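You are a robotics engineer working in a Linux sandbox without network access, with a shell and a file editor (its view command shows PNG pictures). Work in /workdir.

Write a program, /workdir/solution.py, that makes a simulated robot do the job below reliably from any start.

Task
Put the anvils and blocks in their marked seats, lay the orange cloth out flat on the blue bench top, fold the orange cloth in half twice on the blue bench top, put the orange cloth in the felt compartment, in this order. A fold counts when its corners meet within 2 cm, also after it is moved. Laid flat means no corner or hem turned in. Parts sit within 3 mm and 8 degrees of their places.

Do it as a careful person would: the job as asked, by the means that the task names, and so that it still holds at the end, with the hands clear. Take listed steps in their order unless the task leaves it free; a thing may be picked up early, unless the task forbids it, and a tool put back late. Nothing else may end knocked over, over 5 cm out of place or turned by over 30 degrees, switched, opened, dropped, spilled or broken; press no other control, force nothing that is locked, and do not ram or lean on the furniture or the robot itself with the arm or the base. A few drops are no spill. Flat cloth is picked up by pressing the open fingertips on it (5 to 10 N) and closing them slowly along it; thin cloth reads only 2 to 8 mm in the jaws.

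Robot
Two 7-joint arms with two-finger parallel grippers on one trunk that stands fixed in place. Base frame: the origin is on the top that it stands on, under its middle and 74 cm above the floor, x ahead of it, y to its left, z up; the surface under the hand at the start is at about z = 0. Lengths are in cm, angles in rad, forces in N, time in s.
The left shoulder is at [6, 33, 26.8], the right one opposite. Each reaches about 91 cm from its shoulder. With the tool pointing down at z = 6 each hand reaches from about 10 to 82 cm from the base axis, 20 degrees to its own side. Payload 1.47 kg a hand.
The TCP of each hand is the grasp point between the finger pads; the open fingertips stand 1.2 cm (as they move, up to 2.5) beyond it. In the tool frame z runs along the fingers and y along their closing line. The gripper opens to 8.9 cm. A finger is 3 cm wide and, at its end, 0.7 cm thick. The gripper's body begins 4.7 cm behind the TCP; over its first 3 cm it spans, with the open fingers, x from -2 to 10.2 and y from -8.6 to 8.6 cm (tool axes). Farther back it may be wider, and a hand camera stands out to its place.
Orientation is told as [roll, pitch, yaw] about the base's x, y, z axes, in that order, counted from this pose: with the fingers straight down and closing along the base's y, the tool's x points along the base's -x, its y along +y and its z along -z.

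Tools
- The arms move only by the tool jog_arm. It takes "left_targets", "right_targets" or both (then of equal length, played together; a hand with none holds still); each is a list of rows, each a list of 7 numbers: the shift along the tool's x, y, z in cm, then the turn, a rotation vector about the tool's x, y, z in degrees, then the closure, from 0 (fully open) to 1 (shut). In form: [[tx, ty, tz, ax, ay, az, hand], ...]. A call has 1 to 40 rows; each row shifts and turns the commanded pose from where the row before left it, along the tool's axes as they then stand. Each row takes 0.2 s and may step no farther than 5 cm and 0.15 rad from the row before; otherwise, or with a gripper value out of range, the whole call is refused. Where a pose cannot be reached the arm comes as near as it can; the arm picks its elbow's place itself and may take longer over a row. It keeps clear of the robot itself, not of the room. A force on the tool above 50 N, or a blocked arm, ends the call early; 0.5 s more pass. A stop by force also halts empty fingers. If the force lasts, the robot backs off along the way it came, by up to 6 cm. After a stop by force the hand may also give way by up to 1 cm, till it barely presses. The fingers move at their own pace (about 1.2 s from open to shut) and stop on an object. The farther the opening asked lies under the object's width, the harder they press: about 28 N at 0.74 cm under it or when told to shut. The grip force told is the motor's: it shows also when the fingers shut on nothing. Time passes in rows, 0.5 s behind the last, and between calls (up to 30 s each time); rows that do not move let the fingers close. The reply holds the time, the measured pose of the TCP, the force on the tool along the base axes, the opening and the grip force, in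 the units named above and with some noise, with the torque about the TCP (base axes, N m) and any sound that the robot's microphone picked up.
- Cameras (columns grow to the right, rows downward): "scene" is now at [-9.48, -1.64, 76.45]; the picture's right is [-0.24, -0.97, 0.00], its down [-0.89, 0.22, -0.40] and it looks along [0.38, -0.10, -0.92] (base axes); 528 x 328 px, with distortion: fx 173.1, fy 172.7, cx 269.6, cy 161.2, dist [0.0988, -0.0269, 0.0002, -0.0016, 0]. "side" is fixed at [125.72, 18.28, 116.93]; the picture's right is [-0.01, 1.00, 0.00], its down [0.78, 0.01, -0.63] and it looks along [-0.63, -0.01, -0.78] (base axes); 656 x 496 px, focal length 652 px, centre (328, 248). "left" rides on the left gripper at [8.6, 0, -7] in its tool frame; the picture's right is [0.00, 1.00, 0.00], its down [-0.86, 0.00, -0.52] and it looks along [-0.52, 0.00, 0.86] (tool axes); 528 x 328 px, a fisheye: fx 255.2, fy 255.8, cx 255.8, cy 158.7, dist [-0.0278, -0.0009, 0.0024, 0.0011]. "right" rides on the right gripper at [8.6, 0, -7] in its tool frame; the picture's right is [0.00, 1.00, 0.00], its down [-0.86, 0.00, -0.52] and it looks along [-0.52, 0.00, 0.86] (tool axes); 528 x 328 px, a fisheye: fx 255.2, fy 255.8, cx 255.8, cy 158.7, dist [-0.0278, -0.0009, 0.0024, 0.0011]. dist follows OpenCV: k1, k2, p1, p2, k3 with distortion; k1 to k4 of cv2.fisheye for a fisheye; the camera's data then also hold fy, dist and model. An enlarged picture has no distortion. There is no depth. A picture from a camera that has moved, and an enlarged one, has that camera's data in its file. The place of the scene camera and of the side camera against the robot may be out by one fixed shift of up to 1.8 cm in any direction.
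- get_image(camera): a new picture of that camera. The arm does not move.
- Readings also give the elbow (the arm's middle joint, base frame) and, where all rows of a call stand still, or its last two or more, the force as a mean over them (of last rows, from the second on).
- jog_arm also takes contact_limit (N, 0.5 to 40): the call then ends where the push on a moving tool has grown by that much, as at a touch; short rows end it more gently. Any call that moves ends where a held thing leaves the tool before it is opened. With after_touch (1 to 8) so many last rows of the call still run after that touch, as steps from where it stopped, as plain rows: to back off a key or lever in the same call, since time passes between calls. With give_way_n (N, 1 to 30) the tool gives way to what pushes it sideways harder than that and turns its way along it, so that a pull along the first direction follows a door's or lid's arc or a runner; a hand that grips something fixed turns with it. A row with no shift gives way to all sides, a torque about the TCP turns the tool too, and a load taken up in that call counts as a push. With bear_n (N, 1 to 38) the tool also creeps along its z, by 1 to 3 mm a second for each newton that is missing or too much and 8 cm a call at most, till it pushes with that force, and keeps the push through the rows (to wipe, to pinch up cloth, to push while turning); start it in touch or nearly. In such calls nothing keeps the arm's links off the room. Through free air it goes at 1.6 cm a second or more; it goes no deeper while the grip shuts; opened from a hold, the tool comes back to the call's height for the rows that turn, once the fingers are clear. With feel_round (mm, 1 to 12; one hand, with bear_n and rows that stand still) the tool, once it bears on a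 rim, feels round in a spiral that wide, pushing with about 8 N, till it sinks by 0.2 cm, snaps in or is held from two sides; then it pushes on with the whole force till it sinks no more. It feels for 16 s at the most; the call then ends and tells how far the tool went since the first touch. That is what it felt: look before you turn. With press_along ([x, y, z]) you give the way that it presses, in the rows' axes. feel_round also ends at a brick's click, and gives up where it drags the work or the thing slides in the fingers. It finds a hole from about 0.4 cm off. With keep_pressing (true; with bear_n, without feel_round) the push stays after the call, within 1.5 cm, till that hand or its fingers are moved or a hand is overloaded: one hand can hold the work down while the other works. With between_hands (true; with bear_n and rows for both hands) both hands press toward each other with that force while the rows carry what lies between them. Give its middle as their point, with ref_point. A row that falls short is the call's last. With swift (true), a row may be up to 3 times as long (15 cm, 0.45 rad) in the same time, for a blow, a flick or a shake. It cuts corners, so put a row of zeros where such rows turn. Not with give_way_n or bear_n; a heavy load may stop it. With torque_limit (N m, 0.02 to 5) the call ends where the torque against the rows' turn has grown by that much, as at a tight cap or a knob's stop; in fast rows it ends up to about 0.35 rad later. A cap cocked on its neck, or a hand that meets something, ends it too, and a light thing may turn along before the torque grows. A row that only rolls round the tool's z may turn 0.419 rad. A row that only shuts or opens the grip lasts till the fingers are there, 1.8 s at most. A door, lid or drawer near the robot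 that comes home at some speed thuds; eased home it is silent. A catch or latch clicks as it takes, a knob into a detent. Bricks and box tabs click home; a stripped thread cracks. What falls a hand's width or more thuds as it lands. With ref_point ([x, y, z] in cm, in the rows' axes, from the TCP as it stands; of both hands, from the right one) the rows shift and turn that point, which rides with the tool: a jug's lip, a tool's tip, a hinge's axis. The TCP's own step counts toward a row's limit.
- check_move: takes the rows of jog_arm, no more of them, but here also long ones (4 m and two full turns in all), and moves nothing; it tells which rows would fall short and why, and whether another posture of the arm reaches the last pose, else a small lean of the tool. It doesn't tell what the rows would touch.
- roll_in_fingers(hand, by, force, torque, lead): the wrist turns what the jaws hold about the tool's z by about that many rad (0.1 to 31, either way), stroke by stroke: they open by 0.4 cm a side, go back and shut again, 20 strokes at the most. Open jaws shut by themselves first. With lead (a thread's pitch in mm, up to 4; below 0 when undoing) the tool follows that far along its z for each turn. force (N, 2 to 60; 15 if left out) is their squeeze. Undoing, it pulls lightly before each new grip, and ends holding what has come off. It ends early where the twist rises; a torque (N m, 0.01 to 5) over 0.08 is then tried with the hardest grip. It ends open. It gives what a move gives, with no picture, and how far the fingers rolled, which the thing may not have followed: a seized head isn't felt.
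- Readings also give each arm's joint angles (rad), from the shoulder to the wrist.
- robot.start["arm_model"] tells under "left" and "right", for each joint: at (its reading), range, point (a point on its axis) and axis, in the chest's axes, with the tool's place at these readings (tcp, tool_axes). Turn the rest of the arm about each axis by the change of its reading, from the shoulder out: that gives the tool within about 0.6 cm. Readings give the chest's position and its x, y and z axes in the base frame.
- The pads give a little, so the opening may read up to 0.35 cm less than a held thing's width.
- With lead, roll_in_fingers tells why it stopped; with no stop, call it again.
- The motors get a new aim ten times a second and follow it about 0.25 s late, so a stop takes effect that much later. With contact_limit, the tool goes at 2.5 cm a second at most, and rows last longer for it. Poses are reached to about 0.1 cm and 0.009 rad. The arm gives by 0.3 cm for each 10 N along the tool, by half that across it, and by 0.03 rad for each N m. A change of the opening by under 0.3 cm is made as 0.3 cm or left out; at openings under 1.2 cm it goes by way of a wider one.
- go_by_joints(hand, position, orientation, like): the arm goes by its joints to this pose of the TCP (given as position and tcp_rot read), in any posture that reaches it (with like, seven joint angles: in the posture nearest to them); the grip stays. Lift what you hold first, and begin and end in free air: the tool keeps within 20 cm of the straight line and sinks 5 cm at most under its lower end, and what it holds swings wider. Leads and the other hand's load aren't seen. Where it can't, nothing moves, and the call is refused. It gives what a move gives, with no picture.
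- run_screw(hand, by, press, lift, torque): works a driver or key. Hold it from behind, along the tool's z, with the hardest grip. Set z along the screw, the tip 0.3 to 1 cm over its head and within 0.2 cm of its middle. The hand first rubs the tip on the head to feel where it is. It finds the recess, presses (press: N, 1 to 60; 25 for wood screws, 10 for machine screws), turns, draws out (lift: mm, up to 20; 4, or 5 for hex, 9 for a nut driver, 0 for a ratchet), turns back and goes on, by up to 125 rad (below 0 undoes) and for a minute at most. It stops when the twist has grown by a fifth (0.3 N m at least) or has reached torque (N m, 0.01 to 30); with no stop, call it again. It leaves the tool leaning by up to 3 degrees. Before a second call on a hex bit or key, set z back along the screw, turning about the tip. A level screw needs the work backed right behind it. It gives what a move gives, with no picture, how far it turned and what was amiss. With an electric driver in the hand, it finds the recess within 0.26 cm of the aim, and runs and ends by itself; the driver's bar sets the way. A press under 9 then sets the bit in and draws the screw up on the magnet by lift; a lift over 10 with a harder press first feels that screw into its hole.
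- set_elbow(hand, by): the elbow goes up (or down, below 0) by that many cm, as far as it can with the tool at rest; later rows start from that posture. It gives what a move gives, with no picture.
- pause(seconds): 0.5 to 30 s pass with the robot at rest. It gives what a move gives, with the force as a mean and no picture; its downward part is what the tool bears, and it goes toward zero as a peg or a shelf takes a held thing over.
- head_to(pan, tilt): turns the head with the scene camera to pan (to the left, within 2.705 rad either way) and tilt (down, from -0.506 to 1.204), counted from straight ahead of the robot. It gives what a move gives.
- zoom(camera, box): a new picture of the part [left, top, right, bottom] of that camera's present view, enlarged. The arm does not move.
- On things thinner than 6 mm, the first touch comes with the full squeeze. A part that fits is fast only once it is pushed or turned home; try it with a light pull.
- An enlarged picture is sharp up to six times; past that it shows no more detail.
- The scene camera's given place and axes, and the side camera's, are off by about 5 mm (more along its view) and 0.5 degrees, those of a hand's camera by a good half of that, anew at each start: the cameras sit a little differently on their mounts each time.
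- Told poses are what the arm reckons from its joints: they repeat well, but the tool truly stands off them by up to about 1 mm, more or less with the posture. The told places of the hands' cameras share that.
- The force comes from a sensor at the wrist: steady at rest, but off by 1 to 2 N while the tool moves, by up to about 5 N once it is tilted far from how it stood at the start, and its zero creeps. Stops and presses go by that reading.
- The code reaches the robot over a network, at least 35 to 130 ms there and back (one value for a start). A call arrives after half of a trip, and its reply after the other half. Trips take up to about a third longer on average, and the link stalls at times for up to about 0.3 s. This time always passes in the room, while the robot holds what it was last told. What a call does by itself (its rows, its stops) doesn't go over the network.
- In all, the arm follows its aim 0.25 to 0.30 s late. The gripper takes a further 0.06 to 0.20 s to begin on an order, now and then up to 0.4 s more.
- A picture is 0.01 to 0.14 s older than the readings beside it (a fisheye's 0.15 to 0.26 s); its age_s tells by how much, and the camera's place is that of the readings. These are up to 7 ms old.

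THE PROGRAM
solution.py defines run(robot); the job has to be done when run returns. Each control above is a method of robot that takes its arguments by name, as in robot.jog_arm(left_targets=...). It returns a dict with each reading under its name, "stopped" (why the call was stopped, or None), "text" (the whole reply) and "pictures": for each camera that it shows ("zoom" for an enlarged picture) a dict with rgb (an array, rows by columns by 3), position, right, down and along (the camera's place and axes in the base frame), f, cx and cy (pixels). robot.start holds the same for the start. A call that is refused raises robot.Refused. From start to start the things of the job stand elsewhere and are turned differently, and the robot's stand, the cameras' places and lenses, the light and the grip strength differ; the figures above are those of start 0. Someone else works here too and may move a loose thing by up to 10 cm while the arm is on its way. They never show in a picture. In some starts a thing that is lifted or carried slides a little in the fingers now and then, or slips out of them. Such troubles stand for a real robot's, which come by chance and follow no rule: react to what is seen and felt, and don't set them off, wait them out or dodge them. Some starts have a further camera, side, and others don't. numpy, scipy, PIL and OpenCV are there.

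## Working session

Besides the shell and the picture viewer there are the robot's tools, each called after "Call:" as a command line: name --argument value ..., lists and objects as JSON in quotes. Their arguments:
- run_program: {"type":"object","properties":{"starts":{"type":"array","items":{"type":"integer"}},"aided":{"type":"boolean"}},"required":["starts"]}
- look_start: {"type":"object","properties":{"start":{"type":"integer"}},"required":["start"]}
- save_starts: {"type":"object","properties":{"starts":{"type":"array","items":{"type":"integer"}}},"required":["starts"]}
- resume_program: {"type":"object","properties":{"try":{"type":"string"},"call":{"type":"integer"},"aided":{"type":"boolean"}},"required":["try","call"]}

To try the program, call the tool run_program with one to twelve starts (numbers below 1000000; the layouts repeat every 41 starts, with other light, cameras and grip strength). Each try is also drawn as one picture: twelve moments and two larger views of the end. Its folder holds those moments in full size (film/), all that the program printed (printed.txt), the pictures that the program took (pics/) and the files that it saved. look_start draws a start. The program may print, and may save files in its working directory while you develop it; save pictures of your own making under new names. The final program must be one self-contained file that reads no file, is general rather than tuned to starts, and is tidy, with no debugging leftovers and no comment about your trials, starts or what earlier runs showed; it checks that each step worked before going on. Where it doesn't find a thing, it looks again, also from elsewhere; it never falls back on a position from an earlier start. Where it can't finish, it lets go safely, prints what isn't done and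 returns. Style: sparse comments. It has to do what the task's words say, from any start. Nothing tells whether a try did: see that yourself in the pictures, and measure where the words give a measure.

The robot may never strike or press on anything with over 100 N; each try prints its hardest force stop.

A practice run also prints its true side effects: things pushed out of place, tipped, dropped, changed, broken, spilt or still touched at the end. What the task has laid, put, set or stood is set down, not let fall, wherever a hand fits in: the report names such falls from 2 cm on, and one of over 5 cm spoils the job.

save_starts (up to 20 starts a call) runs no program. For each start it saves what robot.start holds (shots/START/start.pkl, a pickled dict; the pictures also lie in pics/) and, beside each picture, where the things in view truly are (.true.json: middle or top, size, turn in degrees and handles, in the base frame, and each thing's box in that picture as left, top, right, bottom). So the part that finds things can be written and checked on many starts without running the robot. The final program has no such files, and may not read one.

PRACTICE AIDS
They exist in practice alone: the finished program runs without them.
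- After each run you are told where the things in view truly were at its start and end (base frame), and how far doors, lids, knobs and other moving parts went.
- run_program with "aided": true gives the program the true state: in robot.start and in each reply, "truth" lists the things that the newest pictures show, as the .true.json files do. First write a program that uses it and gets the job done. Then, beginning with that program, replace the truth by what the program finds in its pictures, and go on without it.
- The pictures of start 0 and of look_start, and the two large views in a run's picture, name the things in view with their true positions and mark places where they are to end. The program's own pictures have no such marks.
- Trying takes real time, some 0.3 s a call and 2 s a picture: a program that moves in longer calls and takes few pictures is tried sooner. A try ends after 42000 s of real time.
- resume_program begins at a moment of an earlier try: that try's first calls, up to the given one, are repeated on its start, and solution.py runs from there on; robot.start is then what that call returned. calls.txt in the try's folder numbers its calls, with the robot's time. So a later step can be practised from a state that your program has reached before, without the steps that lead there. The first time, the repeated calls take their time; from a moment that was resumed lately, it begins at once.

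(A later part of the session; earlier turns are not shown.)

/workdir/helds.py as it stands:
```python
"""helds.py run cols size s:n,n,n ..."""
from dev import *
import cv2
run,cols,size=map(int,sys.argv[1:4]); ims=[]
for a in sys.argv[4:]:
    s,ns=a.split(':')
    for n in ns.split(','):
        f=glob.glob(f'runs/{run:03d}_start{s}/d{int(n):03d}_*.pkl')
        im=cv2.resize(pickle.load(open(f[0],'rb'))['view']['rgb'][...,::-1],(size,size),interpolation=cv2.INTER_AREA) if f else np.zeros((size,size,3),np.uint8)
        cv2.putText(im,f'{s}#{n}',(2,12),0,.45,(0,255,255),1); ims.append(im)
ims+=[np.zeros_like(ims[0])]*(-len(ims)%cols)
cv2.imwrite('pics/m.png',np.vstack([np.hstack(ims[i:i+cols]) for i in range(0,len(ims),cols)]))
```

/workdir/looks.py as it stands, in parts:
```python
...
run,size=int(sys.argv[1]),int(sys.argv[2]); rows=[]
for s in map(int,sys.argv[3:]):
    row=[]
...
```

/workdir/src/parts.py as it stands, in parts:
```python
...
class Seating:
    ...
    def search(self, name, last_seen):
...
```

Call:
run_program --starts '[0,2,3,4,5,6,7,9,10,12,14,16]' --aided true

```text
start 0: the program ran to its end; ended at 502 s after 181 calls; force stops 0; side effects: anvil cloth is still touched; picture: runs/010_start0/film.png
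truly, at the start (base frame, cm): flat anvil middle [53.8, -2.5, 2.0], turned 141.0 degrees; vee anvil middle [38.0, -16.8, 3.5], turned 45.0 degrees; steel hardness block middle [34.9, -23.0, 2.1], turned -33.0 degrees; brass hardness block middle [41.8, -11.5, 2.1], turned -35.0 degrees; orange cloth middle [56.6, 29.1, 2.4], its own corners [[48.1, 29.9, 1.1], [57.9, 37.5, 0.1], [52.5, 35.5, 2.9], [57.1, 18.5, 0.1]], 20% lying open; blue bench top top [31.8, 15.6, 0.0], turned 45.0 degrees; felt compartment top [25.6, 0.5, 1.8], turned 45.0 degrees; anvil case middle [27.6, -1.5, 2.7], turned 45.0 degrees; anvil case work board middle [30.1, -3.9, 1.7], turned 45.0 degrees
truly, at the end (base frame, cm): flat anvil middle [29.3, -14.5, 4.0], turned -163.0 degrees; vee anvil middle [33.1, -10.7, 4.3], turned 44.0 degrees; steel hardness block middle [36.8, -6.7, 4.4], turned 45.0 degrees; brass hardness block middle [40.4, -3.1, 4.4], turned 45.0 degrees; orange cloth middle [35.7, 32.4, 0.5], its own corners [[51.3, 47.3, 1.1], [35.8, 24.3, 0.3], [17.8, 20.8, 0.1], [47.7, 24.4, 0.1]], 45% lying open; blue bench top top [31.8, 15.6, 0.0], turned 45.0 degrees; felt compartment top [25.6, 0.5, 1.8], turned 45.0 degrees; anvil case middle [27.6, -1.5, 2.7], turned 45.0 degrees; anvil case work board middle [30.1, -3.9, 1.7], turned 45.0 degrees
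the vee anvil did not stay in the fingers

start 2: the program ran to its end; ended at 601 s after 226 calls; force stops 0; side effects: none; picture: runs/010_start2/film.png
truly, at the start (base frame, cm): flat anvil middle [49.2, -8.4, 1.8], turned -87.0 degrees; vee anvil middle [30.9, -23.8, 3.5], turned 45.0 degrees; steel hardness block middle [28.4, -30.8, 2.1], turned -127.0 degrees; brass hardness block middle [41.1, -19.8, 1.8], turned -82.0 degrees; orange cloth middle [58.9, 12.7, 2.1], its own corners [[51.1, 11.6, 1.5], [59.9, 20.9, 0.1], [53.7, 17.1, 3.9], [57.7, 2.0, 0.1]], 23% lying open; blue bench top top [24.7, 8.5, 0.0], turned 45.0 degrees; felt compartment top [18.6, -6.5, 1.8], turned 45.0 degrees; anvil case middle [20.6, -8.6, 2.7], turned 45.0 degrees; anvil case work board middle [23.0, -11.0, 1.7], turned 45.0 degrees
truly, at the end (base frame, cm): flat anvil middle [22.2, -21.6, 4.0], turned -94.0 degrees; vee anvil middle [26.0, -17.7, 4.3], turned 44.0 degrees; steel hardness block middle [29.7, -13.7, 4.4], turned 45.0 degrees; brass hardness block middle [33.4, -10.0, 4.4], turned 45.0 degrees; orange cloth middle [43.1, 25.2, 0.7], its own corners [[22.8, 23.2, 0.6], [44.2, 42.8, 0.1], [64.5, 25.1, 0.6], [41.7, 12.4, 0.1]], 70% lying open; blue bench top top [24.7, 8.5, 0.0], turned 45.0 degrees; felt compartment top [18.5, -6.5, 1.8], turned 45.0 degrees; anvil case middle [20.6, -8.5, 2.7], turned 45.0 degrees; anvil case work board middle [23.0, -11.0, 1.7], turned 45.0 degrees
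the steel block did not stay in the fingers
the steel block did not stay in the fingers

start 3: the program ran to its end; ended at 560 s after 201 calls; force stops 0; side effects: anvil cloth is still touched; picture: runs/010_start3/film.png
truly, at the start (base frame, cm): flat anvil middle [47.2, -7.6, 3.2], turned 45.0 degrees; vee anvil middle [39.2, -14.1, 3.4], turned 114.0 degrees; steel hardness block middle [32.4, -26.0, 1.8], turned -83.0 degrees; brass hardness block middle [46.1, -15.9, 1.5], turned 129.0 degrees; orange cloth middle [57.9, 18.9, 2.3], its own corners [[50.8, 20.7, 1.8], [59.0, 27.8, 0.1], [56.1, 25.2, 0.2], [58.7, 9.3, 0.1]], 22% lying open; blue bench top top [31.8, 15.6, 0.0], turned 45.0 degrees; felt compartment top [25.6, 0.5, 1.8], turned 45.0 degrees; anvil case middle [27.6, -1.5, 2.7], turned 45.0 degrees; anvil case work board middle [30.0, -3.9, 1.7], turned 45.0 degrees
truly, at the end (base frame, cm): flat anvil middle [29.3, -14.5, 4.0], turned 30.0 degrees; vee anvil middle [33.1, -10.7, 4.3], turned 44.0 degrees; steel hardness block middle [36.7, -6.8, 4.4], turned 45.0 degrees; brass hardness block middle [40.4, -3.0, 4.4], turned 45.0 degrees; orange cloth middle [39.8, 32.4, 0.7], its own corners [[41.4, 21.1, 0.1], [46.7, 48.8, 1.6], [53.8, 24.4, 0.1], [27.7, 25.3, 0.1]], 44% lying open; blue bench top top [31.8, 15.6, 0.0], turned 45.0 degrees; felt compartment top [25.6, 0.5, 1.8], turned 45.0 degrees; anvil case middle [27.6, -1.5, 2.7], turned 45.0 degrees; anvil case work board middle [30.0, -3.9, 1.7], turned 45.0 degrees
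the fingers did not get round the steel block
the steel block did not stay in the fingers

start 4: the program ran to its end; ended at 725 s after 245 calls; force stops 0; side effects: anvil cloth is still touched; picture: runs/010_start4/film.png
truly, at the start (base frame, cm): flat anvil middle [50.9, -7.6, 3.0], turned -77.0 degrees; vee anvil middle [44.5, -19.8, 1.6], turned -113.0 degrees; steel hardness block middle [33.4, -21.4, 2.1], turned 45.0 degrees; brass hardness block middle [42.6, -12.2, 2.1], turned 45.0 degrees; orange cloth middle [56.9, 26.0, 2.1], its own corners [[48.4, 23.3, 2.2], [57.3, 35.3, 0.1], [56.0, 30.0, 5.5], [56.2, 16.0, 0.1]], 27% lying open; blue bench top top [31.8, 15.6, 0.0], turned 45.0 degrees; felt compartment top [25.6, 0.5, 1.8], turned 45.0 degrees; anvil case middle [27.6, -1.5, 2.7], turned 45.0 degrees; anvil case work board middle [30.1, -3.9, 1.7], turned 45.0 degrees
truly, at the end (base frame, cm): flat anvil middle [29.3, -14.4, 4.0], turned -96.0 degrees; vee anvil middle [33.1, -10.6, 4.3], turned -135.0 degrees; steel hardness block middle [36.7, -6.6, 4.4], turned 45.0 degrees; brass hardness block middle [39.7, -13.1, 2.1], turned 47.0 degrees; orange cloth middle [40.1, 28.4, 0.7], its own corners [[56.9, 42.7, 0.3], [39.4, 26.6, 0.3], [24.5, 21.0, 1.4], [47.0, 19.6, 0.6]], 42% lying open; blue bench top top [31.8, 15.6, 0.0], turned 45.0 degrees; felt compartment top [25.6, 0.6, 1.8], turned 45.0 degrees; anvil case middle [27.6, -1.4, 2.7], turned 45.0 degrees; anvil case work board middle [30.1, -3.9, 1.7], turned 45.0 degrees
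the steel block did not stay in the fingers
the fingers did not get round the brass block
there is no free way to grip the brass block
there is no free way to grip the brass block
there is no free way to grip the brass block
there is no free way to grip the brass block
there is no free way to grip the brass block
there is no free way to grip the brass block
there is no free way to grip the brass block
there is no free way to grip the brass block

start 5: the program ran to its end; ended at 396 s after 139 calls; force stops 0; side effects: anvil cloth is still touched; picture: runs/010_start5/film.png
truly, at the start (base frame, cm): flat anvil middle [47.2, -7.6, 3.2], turned 45.0 degrees; vee anvil middle [40.1, -18.7, 3.4], turned -152.0 degrees; steel hardness block middle [31.9, -23.0, 2.1], turned -180.0 degrees; brass hardness block middle [44.9, -14.2, 2.1], turned 3.0 degrees; orange cloth middle [59.3, 20.1, 2.1], its own corners [[52.5, 24.6, 1.6], [64.7, 26.7, 0.1], [60.0, 28.7, 1.7], [55.9, 11.0, 0.1]], 23% lying open; blue bench top top [31.8, 15.6, 0.0], turned 45.0 degrees; felt compartment top [25.6, 0.5, 1.8], turned 45.0 degrees; anvil case middle [27.6, -1.5, 2.7], turned 45.0 degrees; anvil case work board middle [30.1, -3.9, 1.7], turned 45.0 degrees
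truly, at the end (base frame, cm): flat anvil middle [47.2, -7.6, 3.2], turned 45.0 degrees; vee anvil middle [40.1, -18.7, 3.4], turned -152.0 degrees; steel hardness block middle [31.9, -23.0, 2.1], turned -180.0 degrees; brass hardness block middle [44.9, -14.2, 2.1], turned 3.0 degrees; orange cloth middle [39.9, 28.8, 1.0], its own corners [[55.7, 34.0, 0.9], [54.3, 33.7, 0.3], [31.4, 13.4, 0.1], [37.9, 25.0, 1.4]], 40% lying open; blue bench top top [31.8, 15.6, 0.0], turned 45.0 degrees; felt compartment top [25.6, 0.5, 1.8], turned 45.0 degrees; anvil case middle [27.6, -1.5, 2.7], turned 45.0 degrees; anvil case work board middle [30.1, -3.9, 1.7], turned 45.0 degrees

start 6: the program ran to its end; ended at 398 s after 117 calls; force stops 0; side effects: anvil cloth is still touched; picture: runs/010_start6/film.png
truly, at the start (base frame, cm): flat anvil middle [48.7, -9.9, 3.0], turned 65.0 degrees; vee anvil middle [38.0, -16.8, 3.5], turned 45.0 degrees; steel hardness block middle [33.4, -21.4, 2.1], turned 45.0 degrees; brass hardness block middle [42.6, -12.2, 2.1], turned 45.0 degrees; orange cloth middle [61.1, 23.1, 2.3], its own corners [[53.0, 24.2, 3.0], [61.9, 31.8, 2.1], [61.1, 28.2, 5.4], [57.2, 14.4, 0.1]], 22% lying open; blue bench top top [31.8, 15.6, 0.0], turned 45.0 degrees; felt compartment top [25.6, 0.5, 1.8], turned 45.0 degrees; anvil case middle [27.6, -1.5, 2.7], turned 45.0 degrees; anvil case work board middle [30.0, -3.9, 1.7], turned 45.0 degrees
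truly, at the end (base frame, cm): flat anvil middle [48.7, -9.9, 3.0], turned 65.0 degrees; vee anvil middle [38.0, -16.8, 3.5], turned 45.0 degrees; steel hardness block middle [33.4, -21.4, 2.1], turned 45.0 degrees; brass hardness block middle [42.6, -12.2, 2.1], turned 45.0 degrees; orange cloth middle [56.8, 2.8, 23.3], its own corners [[54.1, 3.9, 38.7], [59.0, 4.5, 16.9], [63.7, 4.4, 4.5], [48.7, 6.1, 17.8]], 10% lying open; blue bench top top [31.8, 15.6, 0.0], turned 45.0 degrees; felt compartment top [25.6, 0.5, 1.8], turned 45.0 degrees; anvil case middle [27.6, -1.5, 2.7], turned 45.0 degrees; anvil case work board middle [30.0, -3.9, 1.7], turned 45.0 degrees

start 7: the program ran to its end; ended at 376 s after 123 calls; force stops 0; side effects: anvil cloth is still touched; picture: runs/010_start7/film.png
truly, at the start (base frame, cm): flat anvil middle [51.6, -9.6, 1.8], turned 12.0 degrees; vee anvil middle [39.2, -20.1, 3.4], turned -50.0 degrees; steel hardness block middle [33.4, -21.4, 2.1], turned 45.0 degrees; brass hardness block middle [44.7, -12.7, 2.1], turned -130.0 degrees; orange cloth middle [65.9, 21.5, 2.2], its own corners [[58.5, 21.8, 0.7], [69.7, 29.6, 2.3], [66.0, 25.4, 5.8], [64.1, 7.4, 0.1]], 26% lying open; blue bench top top [31.8, 15.6, 0.0], turned 45.0 degrees; felt compartment top [25.6, 0.5, 1.8], turned 45.0 degrees; anvil case middle [27.6, -1.5, 2.7], turned 45.0 degrees; anvil case work board middle [30.0, -3.9, 1.7], turned 45.0 degrees
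truly, at the end (base frame, cm): flat anvil middle [51.6, -9.6, 1.8], turned 12.0 degrees; vee anvil middle [38.6, -19.7, 3.4], turned -48.0 degrees; steel hardness block middle [33.2, -21.4, 2.1], turned 47.0 degrees; brass hardness block middle [44.3, -12.5, 2.1], turned -128.0 degrees; orange cloth middle [37.4, 35.2, 0.7], its own corners [[52.4, 47.3, 0.3], [38.2, 25.7, 0.1], [21.8, 21.5, 0.5], [50.5, 30.6, 0.1]], 41% lying open; blue bench top top [31.8, 15.6, 0.0], turned 45.0 degrees; felt compartment top [24.8, 0.1, 1.8], turned 47.0 degrees; anvil case middle [26.9, -1.8, 2.7], turned 47.0 degrees; anvil case work board middle [29.3, -4.1, 1.7], turned 47.0 degrees

start 9: the program ran to its end; ended at 404 s after 127 calls; force stops 0; side effects: anvil cloth is still touched; picture: runs/010_start9/film.png
truly, at the start (base frame, cm): flat anvil middle [47.2, -7.6, 3.2], turned 45.0 degrees; vee anvil middle [42.9, -19.4, 1.6], turned -46.0 degrees; steel hardness block middle [33.2, -25.2, 2.1], turned -26.0 degrees; brass hardness block middle [42.6, -12.2, 2.1], turned 45.0 degrees; orange cloth middle [55.4, 29.2, 2.2], its own corners [[46.9, 30.1, 2.0], [58.6, 36.9, 0.1], [52.4, 35.7, 3.9], [54.2, 19.8, 0.1]], 22% lying open; blue bench top top [31.8, 15.6, 0.0], turned 45.0 degrees; felt compartment top [25.6, 0.5, 1.8], turned 45.0 degrees; anvil case middle [27.6, -1.5, 2.7], turned 45.0 degrees; anvil case work board middle [30.1, -3.9, 1.7], turned 45.0 degrees
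truly, at the end (base frame, cm): flat anvil middle [47.2, -7.6, 3.2], turned 45.0 degrees; vee anvil middle [42.9, -19.4, 1.6], turned -46.0 degrees; steel hardness block middle [33.2, -25.2, 2.1], turned -26.0 degrees; brass hardness block middle [42.6, -12.2, 2.1], turned 45.0 degrees; orange cloth middle [39.4, 33.7, 0.7], its own corners [[53.3, 43.8, 0.7], [52.2, 37.7, 0.1], [30.2, 17.8, 0.1], [31.5, 22.8, 0.1]], 41% lying open; blue bench top top [31.8, 15.6, 0.0], turned 45.0 degrees; felt compartment top [25.6, 0.5, 1.8], turned 45.0 degrees; anvil case middle [27.6, -1.5, 2.7], turned 45.0 degrees; anvil case work board middle [30.1, -3.9, 1.7], turned 45.0 degrees

start 10: the program ran to its end; ended at 532 s after 165 calls; force stops 0; side effects: none; picture: runs/010_start10/film.png
truly, at the start (base frame, cm): flat anvil middle [47.2, -7.6, 3.2], turned 45.0 degrees; vee anvil middle [40.6, -18.2, 3.4], turned 143.0 degrees; steel hardness block middle [32.0, -26.2, 1.5], turned 47.0 degrees; brass hardness block middle [45.4, -15.4, 1.8], turned 29.0 degrees; orange cloth middle [55.9, 24.8, 2.2], its own corners [[47.8, 23.5, 0.1], [57.9, 31.6, 0.1], [52.6, 31.5, 2.1], [54.5, 14.3, 0.1]], 21% lying open; blue bench top top [31.8, 15.6, 0.0], turned 45.0 degrees; felt compartment top [25.6, 0.5, 1.8], turned 45.0 degrees; anvil case middle [27.6, -1.5, 2.7], turned 45.0 degrees; anvil case work board middle [30.1, -3.9, 1.7], turned 45.0 degrees
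truly, at the end (base frame, cm): flat anvil middle [47.2, -7.6, 3.2], turned 45.0 degrees; vee anvil middle [40.6, -18.2, 3.4], turned 143.0 degrees; steel hardness block middle [32.0, -26.2, 1.5], turned 47.0 degrees; brass hardness block middle [45.4, -15.4, 1.8], turned 29.0 degrees; orange cloth middle [37.2, 28.8, 0.6], its own corners [[20.3, 17.5, 0.3], [36.6, 27.7, 0.1], [52.0, 46.2, 0.5], [46.2, 19.4, 3.2]], 50% lying open; blue bench top top [31.8, 15.6, 0.0], turned 45.0 degrees; felt compartment top [25.6, 0.5, 1.8], turned 45.0 degrees; anvil case middle [27.6, -1.5, 2.7], turned 45.0 degrees; anvil case work board middle [30.1, -3.9, 1.7], turned 45.0 degrees

start 12: the program ran to its end; ended at 487 s after 144 calls; force stops 0; side effects: anvil cloth is still touched; picture: runs/010_start12/film.png
truly, at the start (base frame, cm): flat anvil middle [28.5, -27.4, 3.0], turned -52.0 degrees; vee anvil middle [34.4, -20.3, 3.5], turned 45.0 degrees; steel hardness block middle [21.4, -23.5, 1.5], turned 54.0 degrees; brass hardness block middle [39.0, -15.7, 2.1], turned 45.0 degrees; orange cloth middle [53.1, 18.0, 2.2], its own corners [[44.2, 19.4, 1.6], [53.3, 24.5, 2.2], [49.7, 24.7, 4.2], [51.7, 8.6, 0.1]], 23% lying open; blue bench top top [28.3, 12.0, 0.0], turned 45.0 degrees; felt compartment top [22.1, -3.0, 1.8], turned 45.0 degrees; anvil case middle [24.1, -5.0, 2.7], turned 45.0 degrees; anvil case work board middle [26.5, -7.4, 1.7], turned 45.0 degrees
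truly, at the end (base frame, cm): flat anvil middle [28.5, -27.4, 3.0], turned -52.0 degrees; vee anvil middle [34.4, -20.3, 3.5], turned 45.0 degrees; steel hardness block middle [21.4, -23.5, 1.5], turned 54.0 degrees; brass hardness block middle [39.0, -15.7, 2.1], turned 45.0 degrees; orange cloth middle [36.7, 31.1, 1.0], its own corners [[46.2, 42.0, 2.2], [38.1, 30.0, 2.3], [21.2, 16.6, 0.9], [46.4, 20.9, 0.4]], 35% lying open; blue bench top top [28.3, 12.0, 0.0], turned 45.0 degrees; felt compartment top [22.1, -3.0, 1.8], turned 45.0 degrees; anvil case middle [24.1, -5.0, 2.7], turned 45.0 degrees; anvil case work board middle [26.5, -7.4, 1.7], turned 45.0 degrees

start 14: the program ran to its end; ended at 401 s after 135 calls; force stops 0; side effects: anvil cloth is still touched; picture: runs/010_start14/film.png
truly, at the start (base frame, cm): flat anvil middle [47.2, -7.6, 3.2], turned 45.0 degrees; vee anvil middle [38.0, -16.8, 3.5], turned 45.0 degrees; steel hardness block middle [35.8, -25.7, 1.6], turned -139.0 degrees; brass hardness block middle [42.6, -12.2, 2.1], turned 45.0 degrees; orange cloth middle [62.6, 22.6, 1.9], its own corners [[53.2, 23.5, 1.5], [63.3, 32.2, 0.1], [64.2, 35.5, 0.5], [63.5, 14.0, 0.1]], 31% lying open; blue bench top top [31.8, 15.6, 0.0], turned 45.0 degrees; felt compartment top [25.6, 0.5, 1.8], turned 45.0 degrees; anvil case middle [27.6, -1.5, 2.7], turned 45.0 degrees; anvil case work board middle [30.1, -3.9, 1.7], turned 45.0 degrees
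truly, at the end (base frame, cm): flat anvil middle [47.2, -7.6, 3.2], turned 45.0 degrees; vee anvil middle [38.0, -16.8, 3.5], turned 45.0 degrees; steel hardness block middle [35.8, -25.7, 1.6], turned -139.0 degrees; brass hardness block middle [42.6, -12.2, 2.1], turned 45.0 degrees; orange cloth middle [54.6, 17.3, 1.1], its own corners [[70.6, 25.8, 1.5], [52.0, 17.5, 0.1], [46.8, -0.6, 0.6], [52.3, 24.9, 0.1]], 43% lying open; blue bench top top [31.8, 15.6, 0.0], turned 45.0 degrees; felt compartment top [25.6, 0.5, 1.8], turned 45.0 degrees; anvil case work board middle [30.1, -3.9, 1.7], turned 45.0 degrees; anvil case middle [27.6, -1.5, 2.7], turned 45.0 degrees

start 16: the program ran to its end; ended at 349 s after 107 calls; force stops 0; side effects: anvil cloth is still touched; picture: runs/010_start16/film.png
truly, at the start (base frame, cm): flat anvil middle [52.3, -8.5, 1.8], turned -79.0 degrees; vee anvil middle [38.0, -16.8, 3.5], turned 45.0 degrees; steel hardness block middle [37.2, -24.2, 1.7], turned -76.0 degrees; brass hardness block middle [42.6, -12.2, 2.1], turned 45.0 degrees; orange cloth middle [64.1, 26.7, 1.9], its own corners [[57.6, 24.3, 2.6], [62.7, 34.2, 2.4], [63.6, 31.3, 4.7], [62.9, 20.4, 0.1]], 26% lying open; blue bench top top [31.8, 15.6, 0.0], turned 45.0 degrees; felt compartment top [25.6, 0.5, 1.8], turned 45.0 degrees; anvil case middle [27.6, -1.5, 2.7], turned 45.0 degrees; anvil case work board middle [30.1, -3.9, 1.7], turned 45.0 degrees
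truly, at the end (base frame, cm): flat anvil middle [52.3, -8.5, 1.8], turned -79.0 degrees; vee anvil middle [38.0, -16.8, 3.5], turned 45.0 degrees; steel hardness block middle [37.2, -24.2, 1.7], turned -76.0 degrees; brass hardness block middle [42.6, -12.2, 2.1], turned 45.0 degrees; orange cloth middle [54.9, 1.7, 22.9], its own corners [[56.3, -1.9, 40.2], [59.6, 1.6, 11.5], [59.4, -3.0, 4.7], [53.6, 7.5, 22.2]], 11% lying open; blue bench top top [31.8, 15.6, 0.0], turned 45.0 degrees; felt compartment top [25.6, 0.5, 1.8], turned 45.0 degrees; anvil case middle [27.6, -1.5, 2.7], turned 45.0 degrees; anvil case work board middle [30.1, -3.9, 1.7], turned 45.0 degrees
```

```bash
cd /workdir; cat > seq.py <<'E'
"""seq.py run : one line per start with the cloth actions and the share lying open after each"""
import sys,glob,re
for f in sorted(glob.glob(f'runs/{int(sys.argv[1]):03d}_start*/log.txt'),key=lambda f:int(re.search(r'start(\d+)',f)[1])):
    o=[]
    for l in open(f):
        t=l.split('] ',1)[1]
        if t.startswith('look'):
            m=re.search(r'#(\d+) (\d+)',t); o.append(f'{int(m[2])//10}')
        elif t.startswith('draw out'): o.append('D')
        elif t.startswith('spread'): o.append('S')
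        elif t.startswith('ACT'): o.append(t.split()[1])
        elif t.startswith('TROUBLE'): o.append('!'+''.join(w[0] for w in t.split()[2:]))
        elif t.startswith(('FOLDED','STOWED')): o.append(t[0]+'='+t.split()[-1].strip(')'))
        elif 'out of reach' in t: o.append('short')
        elif t.startswith('CRASH') and 'OutOfTime' not in t: o.append('CRASH')
    print(re.search(r'start(\d+)',f)[1]+':',' '.join(o))
E
python seq.py 10; sed -i 's/for f in sorted(glob.glob(f.runs\/{run:03d}_start{s}\/d\*_look.pkl.)):/for f in sorted(glob.glob(f"runs\/{run:03d}_start{s}\/d*_look.pkl"))[lo:lo+N]:/; s/^for s in map(int,sys.argv\[3:\]):/N=1600\/\/size\nfor a in sys.argv[3:]:\n    s,lo=map(int,(a+":0").split(":")[:2])/' looks.py; python looks.py 10 160 0 2 5 6 9 10 14 16
```

```text
0: !vadnsitf 18 D 31 D 31 S 31 D !cdnsitf 18 D 34 S 35 S 40 S 40 S short
2: !sbdnsitf !sbdnsitf 21 S 29 S 64 S 74 S !cdnsitf 32 S 41 S 72 S short
3: !fdngrtsb !sbdnsitf 21 D 51 D 48 S 66 S 61 S 56 S 54 S 44 S short
4: !sbdnsitf !fdngrtbb !infwtgtbb !infwtgtbb !infwtgtbb !infwtgtbb !infwtgtbb !infwtgtbb !infwtgtbb !infwtgtbb 25 D 34 D 32 S 24 S !fdnctc 24 S short
5: 22 D 39 S 49 S 90 S 89 S 93 S 94 S 94 S 95 S 94 S 94 49 F=4.18 !fdnctc 45 S 44 S short
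6: 21 D 39 D 49 S 53 S 54 S 50 S 45 D !cdnsitf 9 17 D 20 D 32 D 35 D 41 D short
7: 23 D 65 S 85 S 92 48 F=4.84 33 33 F=21.0 !fdncoe 34 D 43 S 36 S 40 S 39 S 39 S 37 D short
9: 20 D 32 D 62 D 60 S 58 S 84 52 F=8.39 !fdncoe 53 S 44 S 78 S 88 S !fdngdttc 89 49 F=5.71 !fdncoe 50 S 46 S short
10: 20 D 36 S 35 S 27 D 33 D 32 S 47 S !fdngdttc 46 S !fdngdttc 47 S !fdngdttc 46 S !fdngdttc 46 S !fdngdttc 47 S !fdngdttc 47 S !fdngdttc 46 S !fdngdttc 47 S !fdngdttc 47 S !fdngdttc 46 S !fdngdttc 47 S !fdngdttc 47 S !fdngdttc 47 S !fdngdttc 46 S !fdngdttc 46 S !fdngdttc 46 S !fdngdttc 47 S !fdngdttc 46 S !fdngdttc 47 S !fdngdttc 47 S !fdngdttc 46 S !fdngdttc 47 S !fdngdttc 47 S !fdngdttc
12: 22 D 46 S 48 S 40 S 35 D !fdngdttc 34 D !fdngdttc 34 D !fdngdttc 34 D !fdngdttc 34 D !fdngdttc 34 D !fdngdttc 34 D !fdngdttc 34 D !fdngdttc 34 D !fdngdttc 34 D !fdngdttc 34 D !fdngdttc 34 D !fdngdttc 34 D !fdngdttc 34 D !fdngdttc 34 D !fdngdttc 34 S 35 S 36 S 36 S short
14: 29 D 44 D !cdnsitf 25 D 28 D 41 S 37 S 47 S 45 S 45 S 44 S 43 S 42 D !fdngdttc 42 D !fdngdttc 42 D 37 S short
16: 25 D 30 D !cdnsitf 24 D 44 S 32 S 32 S 32 S 33 S 34 S 25 D !cdnsitf 25 D short
```

View /workdir/pics/m.png

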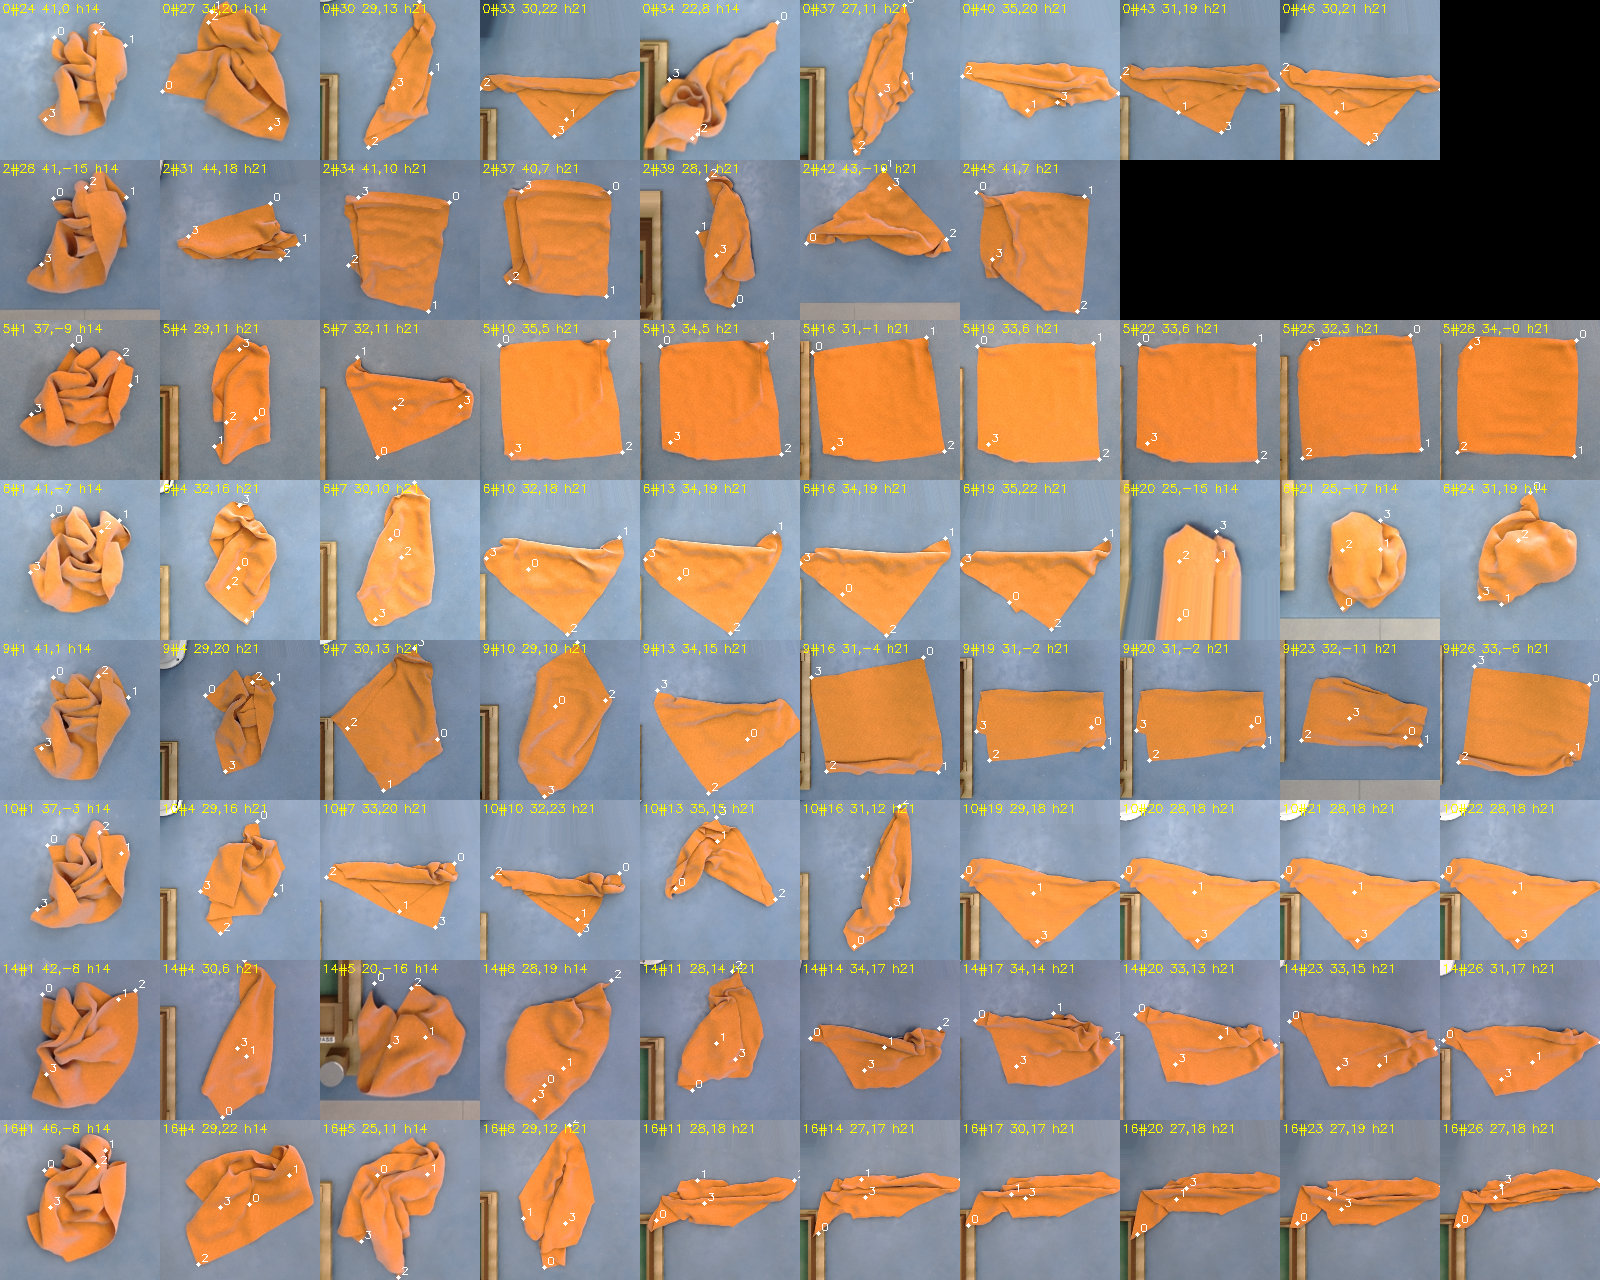

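```bash
cd /workdir; grep -E "peek|look|spread|tight|FOLD|TROUB|pinched" runs/010_start5/log.txt | sed -n '11,26p;52,70p' | cut -c1-200; echo; grep -E "peek|look|spread|tight" runs/010_start14/log.txt | sed -n '17,27p' | cut -c1-200;  python helds.py 10 6 265 5:14,15,17,18,32,33 14:18,19 16:15,16 7:11,12 9:14,15,17,18 7:14,15
```

```text
[86 726] look: #7 496.55 [26.43 26.32  8.98 28.17] 4.43 ([[26.4, -3.7, 0.5], [21.4, 22.6, 0.3], [31.0, 9.1, 0.2], [48.2, 9.8, 0.6]], 2.9, 0.52)
[86 726] spread: 2.34 0.08 1.25 [18.58 20.03 26.35 -3.4 ] 20.23 2.53
[96 803] pinched: {'left': 0.2, 'right': 0.2}
[102 887] peek: #8 {'left': 0.2, 'right': 0.2} ([[20.3, -17.7, 34.0], [45.5, -19.1, 34.3], [46.7, -12.8, 5.8], [22.7, -15.3, 6.7]], 35.5, 0.11)
[104 910] tightened: True 23.54 {'left': (([-1.2, -1.7, -0.2]), 0.2), 'right': (([ 1.5,  1.3, -0.3]), 0.2)}
[108 969] peek: #9 {'left': 0.2, 'right': 0.2} ([[18.4, 16.9, 2.2], [47.6, 15.7, 1.9], [50.9, -8.6, 0.1], [21.7, -9.1, 0.1]], 3.8, 0.83)
[115 1007] look: #10 903.74 [27.64 30.76 29.15 28.58] 1.85 ([[18.8, 19.4, 1.2], [47.2, 20.9, 1.0], [50.9, -8.6, 0.1], [21.7, -9.1, 0.1]], 1.9, 0.91)
[115 1007] spread: 1.61 0.51 0.61 [47.4  20.69 18.87 19.12] 24.59 1.97
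[125 1088] pinched: {'left': 0.2, 'right': 0.2}
[129 1139] peek: #11 {'left': 0.2, 'right': 0.2} ([[18.0, -17.7, 32.0], [45.4, -16.4, 31.3], [47.6, -17.7, 3.7], [20.1, -14.5, 5.5]], 34.1, 0.12)
[130 1152] tightened: True 25.27 {'left': (([-1.1, -1. ,  0.3]), 0.2), 'right': (([ 1.3,  0.9, -0.4]), 0.2)}
[135 1204] peek: #12 {'left': 0.2, 'right': 0.2} ([[17.6, 17.1, 1.7], [45.5, 18.4, 1.3], [49.7, -9.4, 0.1], [20.6, -6.2, 1.2]], 4.2, 0.84)
[142 1241] look: #13 895.72 [26.44 30.72 29.14 28.18] 2.44 ([[17.9, 19.1, 1.4], [45.8, 20.2, 0.5], [49.7, -9.4, 0.1], [20.7, -6.3, 1.2]], 2.0, 0.91)
[142 1242] spread: 1.93 0.37 0.88 [18.51 -7.41 49.18 -9.11] 26.06 1.97
[151 1305] pinched: {'left': 0.2, 'right': 0.29}
[155 1359] peek: #14 {'left': 0.2, 'right': 0.29} ([[14.1, 25.5, 8.2], [43.3, 24.6, 3.9], [47.6, 23.7, 31.7], [19.7, 23.5, 32.9]], 34.7, 0.11)
[277 2606] pinched: {'left': 0.24, 'right': 0.16}
[280 2662] peek: #29 {'left': 0.24, 'right': 0.16} ([[44.7, -17.4, 33.0], [44.9, -17.6, 4.3], [13.8, -19.3, 5.2], [17.4, -17.7, 31.5]], 34.7, 0.11)
[282 2678] tightened: True 23.49 {'left': (([-1.2, -1.7, -0.2]), 0.24), 'right': (([1.8, 1.3, 0. ]), 0.16)}
[286 2735] peek: #30 {'left': 0.24, 'right': 0.16} ([[44.9, 17.0, 2.4], [46.0, -9.2, 0.5], [14.7, -9.8, 0.4], [17.0, 16.5, 0.9]], 3.7, 0.87)
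[293 2777] look: #31 948.79 [28.11 30.83 30.33 29.89] 1.89 ([[45.3, 20.7, 0.4], [45.9, -9.3, 0.5], [14.7, -9.8, 0.4], [16.9, 18.4, 0.1]], 2.1, 0.96)
[314 3004] pinched: {'left': 0.2, 'right': 0.2}
[317 3047] peek: #32 {'left': 0.2, 'right': 0.2} ([[47.1, -17.8, 4.4], [45.5, -18.9, 3.8], [14.1, -18.5, 4.8], [17.8, -18.2, 5.8]], 19.2, 0.09)
[321 3102] peek: #33 {'left': 0.2, 'right': 0.2} ([[46.8, -8.3, 1.0], [44.8, -9.0, 2.1], [13.9, -7.1, 0.1], [17.9, -6.5, 0.9]], 2.1, 0.47)
[328 3143] look: #34 490.70 [13.48 32.41 14.4  31.72] 1.73 ([[46.4, -8.4, 1.0], [44.4, -9.1, 2.1], [13.6, -6.3, 0.1], [17.7, -5.8, 0.8]], 2.1, 0.51)
[328 3143] FOLDED: 32.92 15.97 0.93 ('ERR', 4.18)
[346 3332] pinched: {'left': 0.16, 'right': 0.0}
[346 3332] TROUBLE: the fingers did not catch the cloth
[352 3367] look: #35 453.79 [13.26 31.1  14.23 28.45] 2.20 ([[46.6, -5.8, 1.0], [44.5, -6.8, 2.0], [15.1, -6.3, 0.1], [18.8, -5.8, 0.8]], 2.3, 0.46)
[352 3367] spread: 1.74 0.41 0.76 [15.37 -5.82 46.47 -6.03] 26.16 1.74
[362 3445] pinched: {'left': 0.29, 'right': 0.2}
[366 3495] peek: #36 {'left': 0.29, 'right': 0.2} ([[46.7, 23.7, 32.8], [45.0, 23.6, 32.5], [17.2, 23.7, 31.3], [30.4, 16.4, 12.1]], 33.8, 0.26)
[366 3507] tightened: False 27.39 {'left': (([-0.2,  0. ,  0.1]), 0.29), 'right': (([-0.1,  0.7, -0.3]), 0.2)}
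[371 3564] peek: #37 {'left': 0.29, 'right': 0.2} ([[47.3, -10.7, 2.5], [45.6, -10.8, 2.2], [16.7, -11.1, 1.5], [31.5, -8.5, 1.2]], 3.5, 0.42)
[378 3598] look: #38 442.93 [15.97 31.22 13.54 24.43] 4.54 ([[47.4, -14.0, 1.0], [46.2, -13.2, 0.3], [16.2, -12.6, 0.5], [31.6, -8.5, 1.1]], 2.7, 0.46)

[168 1402] spread: 2.25 0.20 1.20 [44.26 20.44 16.28 17.33] 24.06 2.25
[181 1618] peek: #15 {'left': 0.29, 'right': 0.23} ([[17.9, -17.4, 32.0], [36.9, -14.2, 26.7], [52.6, -17.7, 30.8], [28.0, -15.7, 13.3]], 36.1, 0.14)
[182 1651] tightened: False 27.27 {'left': (([-1.1, -0.7, -0.2]), 0.29), 'right': (([0.5, 0.7, 0.2]), 0.23)}
[186 1749] peek: #16 {'left': 0.29, 'right': 0.23} ([[16.4, 16.8, 1.2], [37.4, 21.0, 0.2], [51.4, 16.7, 0.1], [27.6, 6.7, 0.1]], 5.6, 0.41)
[194 1821] look: #17 470.07 [17.96 29.49 14.4  25.2 ] 4.55 ([[16.8, 19.0, 0.5], [37.2, 21.0, 0.1], [52.7, 13.4, 0.1], [27.6, 7.0, 0.1]], 3.4, 0.49)
[194 1821] spread: 2.16 0.27 1.09 [49.8  17.34 16.85 18.48] 26.26 2.82
[207 1998] peek: #18 {'left': 0.23, 'right': 0.23} ([[16.6, -17.3, 31.6], [40.1, -13.1, 19.7], [52.9, -15.6, 28.5], [27.1, -17.2, 13.4]], 34.7, 0.15)
[208 2012] tightened: False 27.22 {'left': (([-0.5, -0.2, -0.3]), 0.23), 'right': (([-0.1,  0.4,  0.2]), 0.23)}
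[212 2092] peek: #19 {'left': 0.23, 'right': 0.23} ([[16.1, 17.0, 1.3], [37.9, 14.9, 0.1], [51.9, 16.0, 0.1], [26.8, 6.2, 0.1]], 4.4, 0.41)
[220 2149] look: #20 457.78 [20.24 23.08 11.09 30.29] 5.43 ([[16.0, 19.8, 0.3], [38.3, 13.7, 0.1], [52.7, 11.7, 0.1], [26.6, 6.6, 0.1]], 3.1, 0.48)
[220 2149] spread: 2.17 0.20 1.12 [48.81 16.45 16.08 19.42] 28.09 2.17
```

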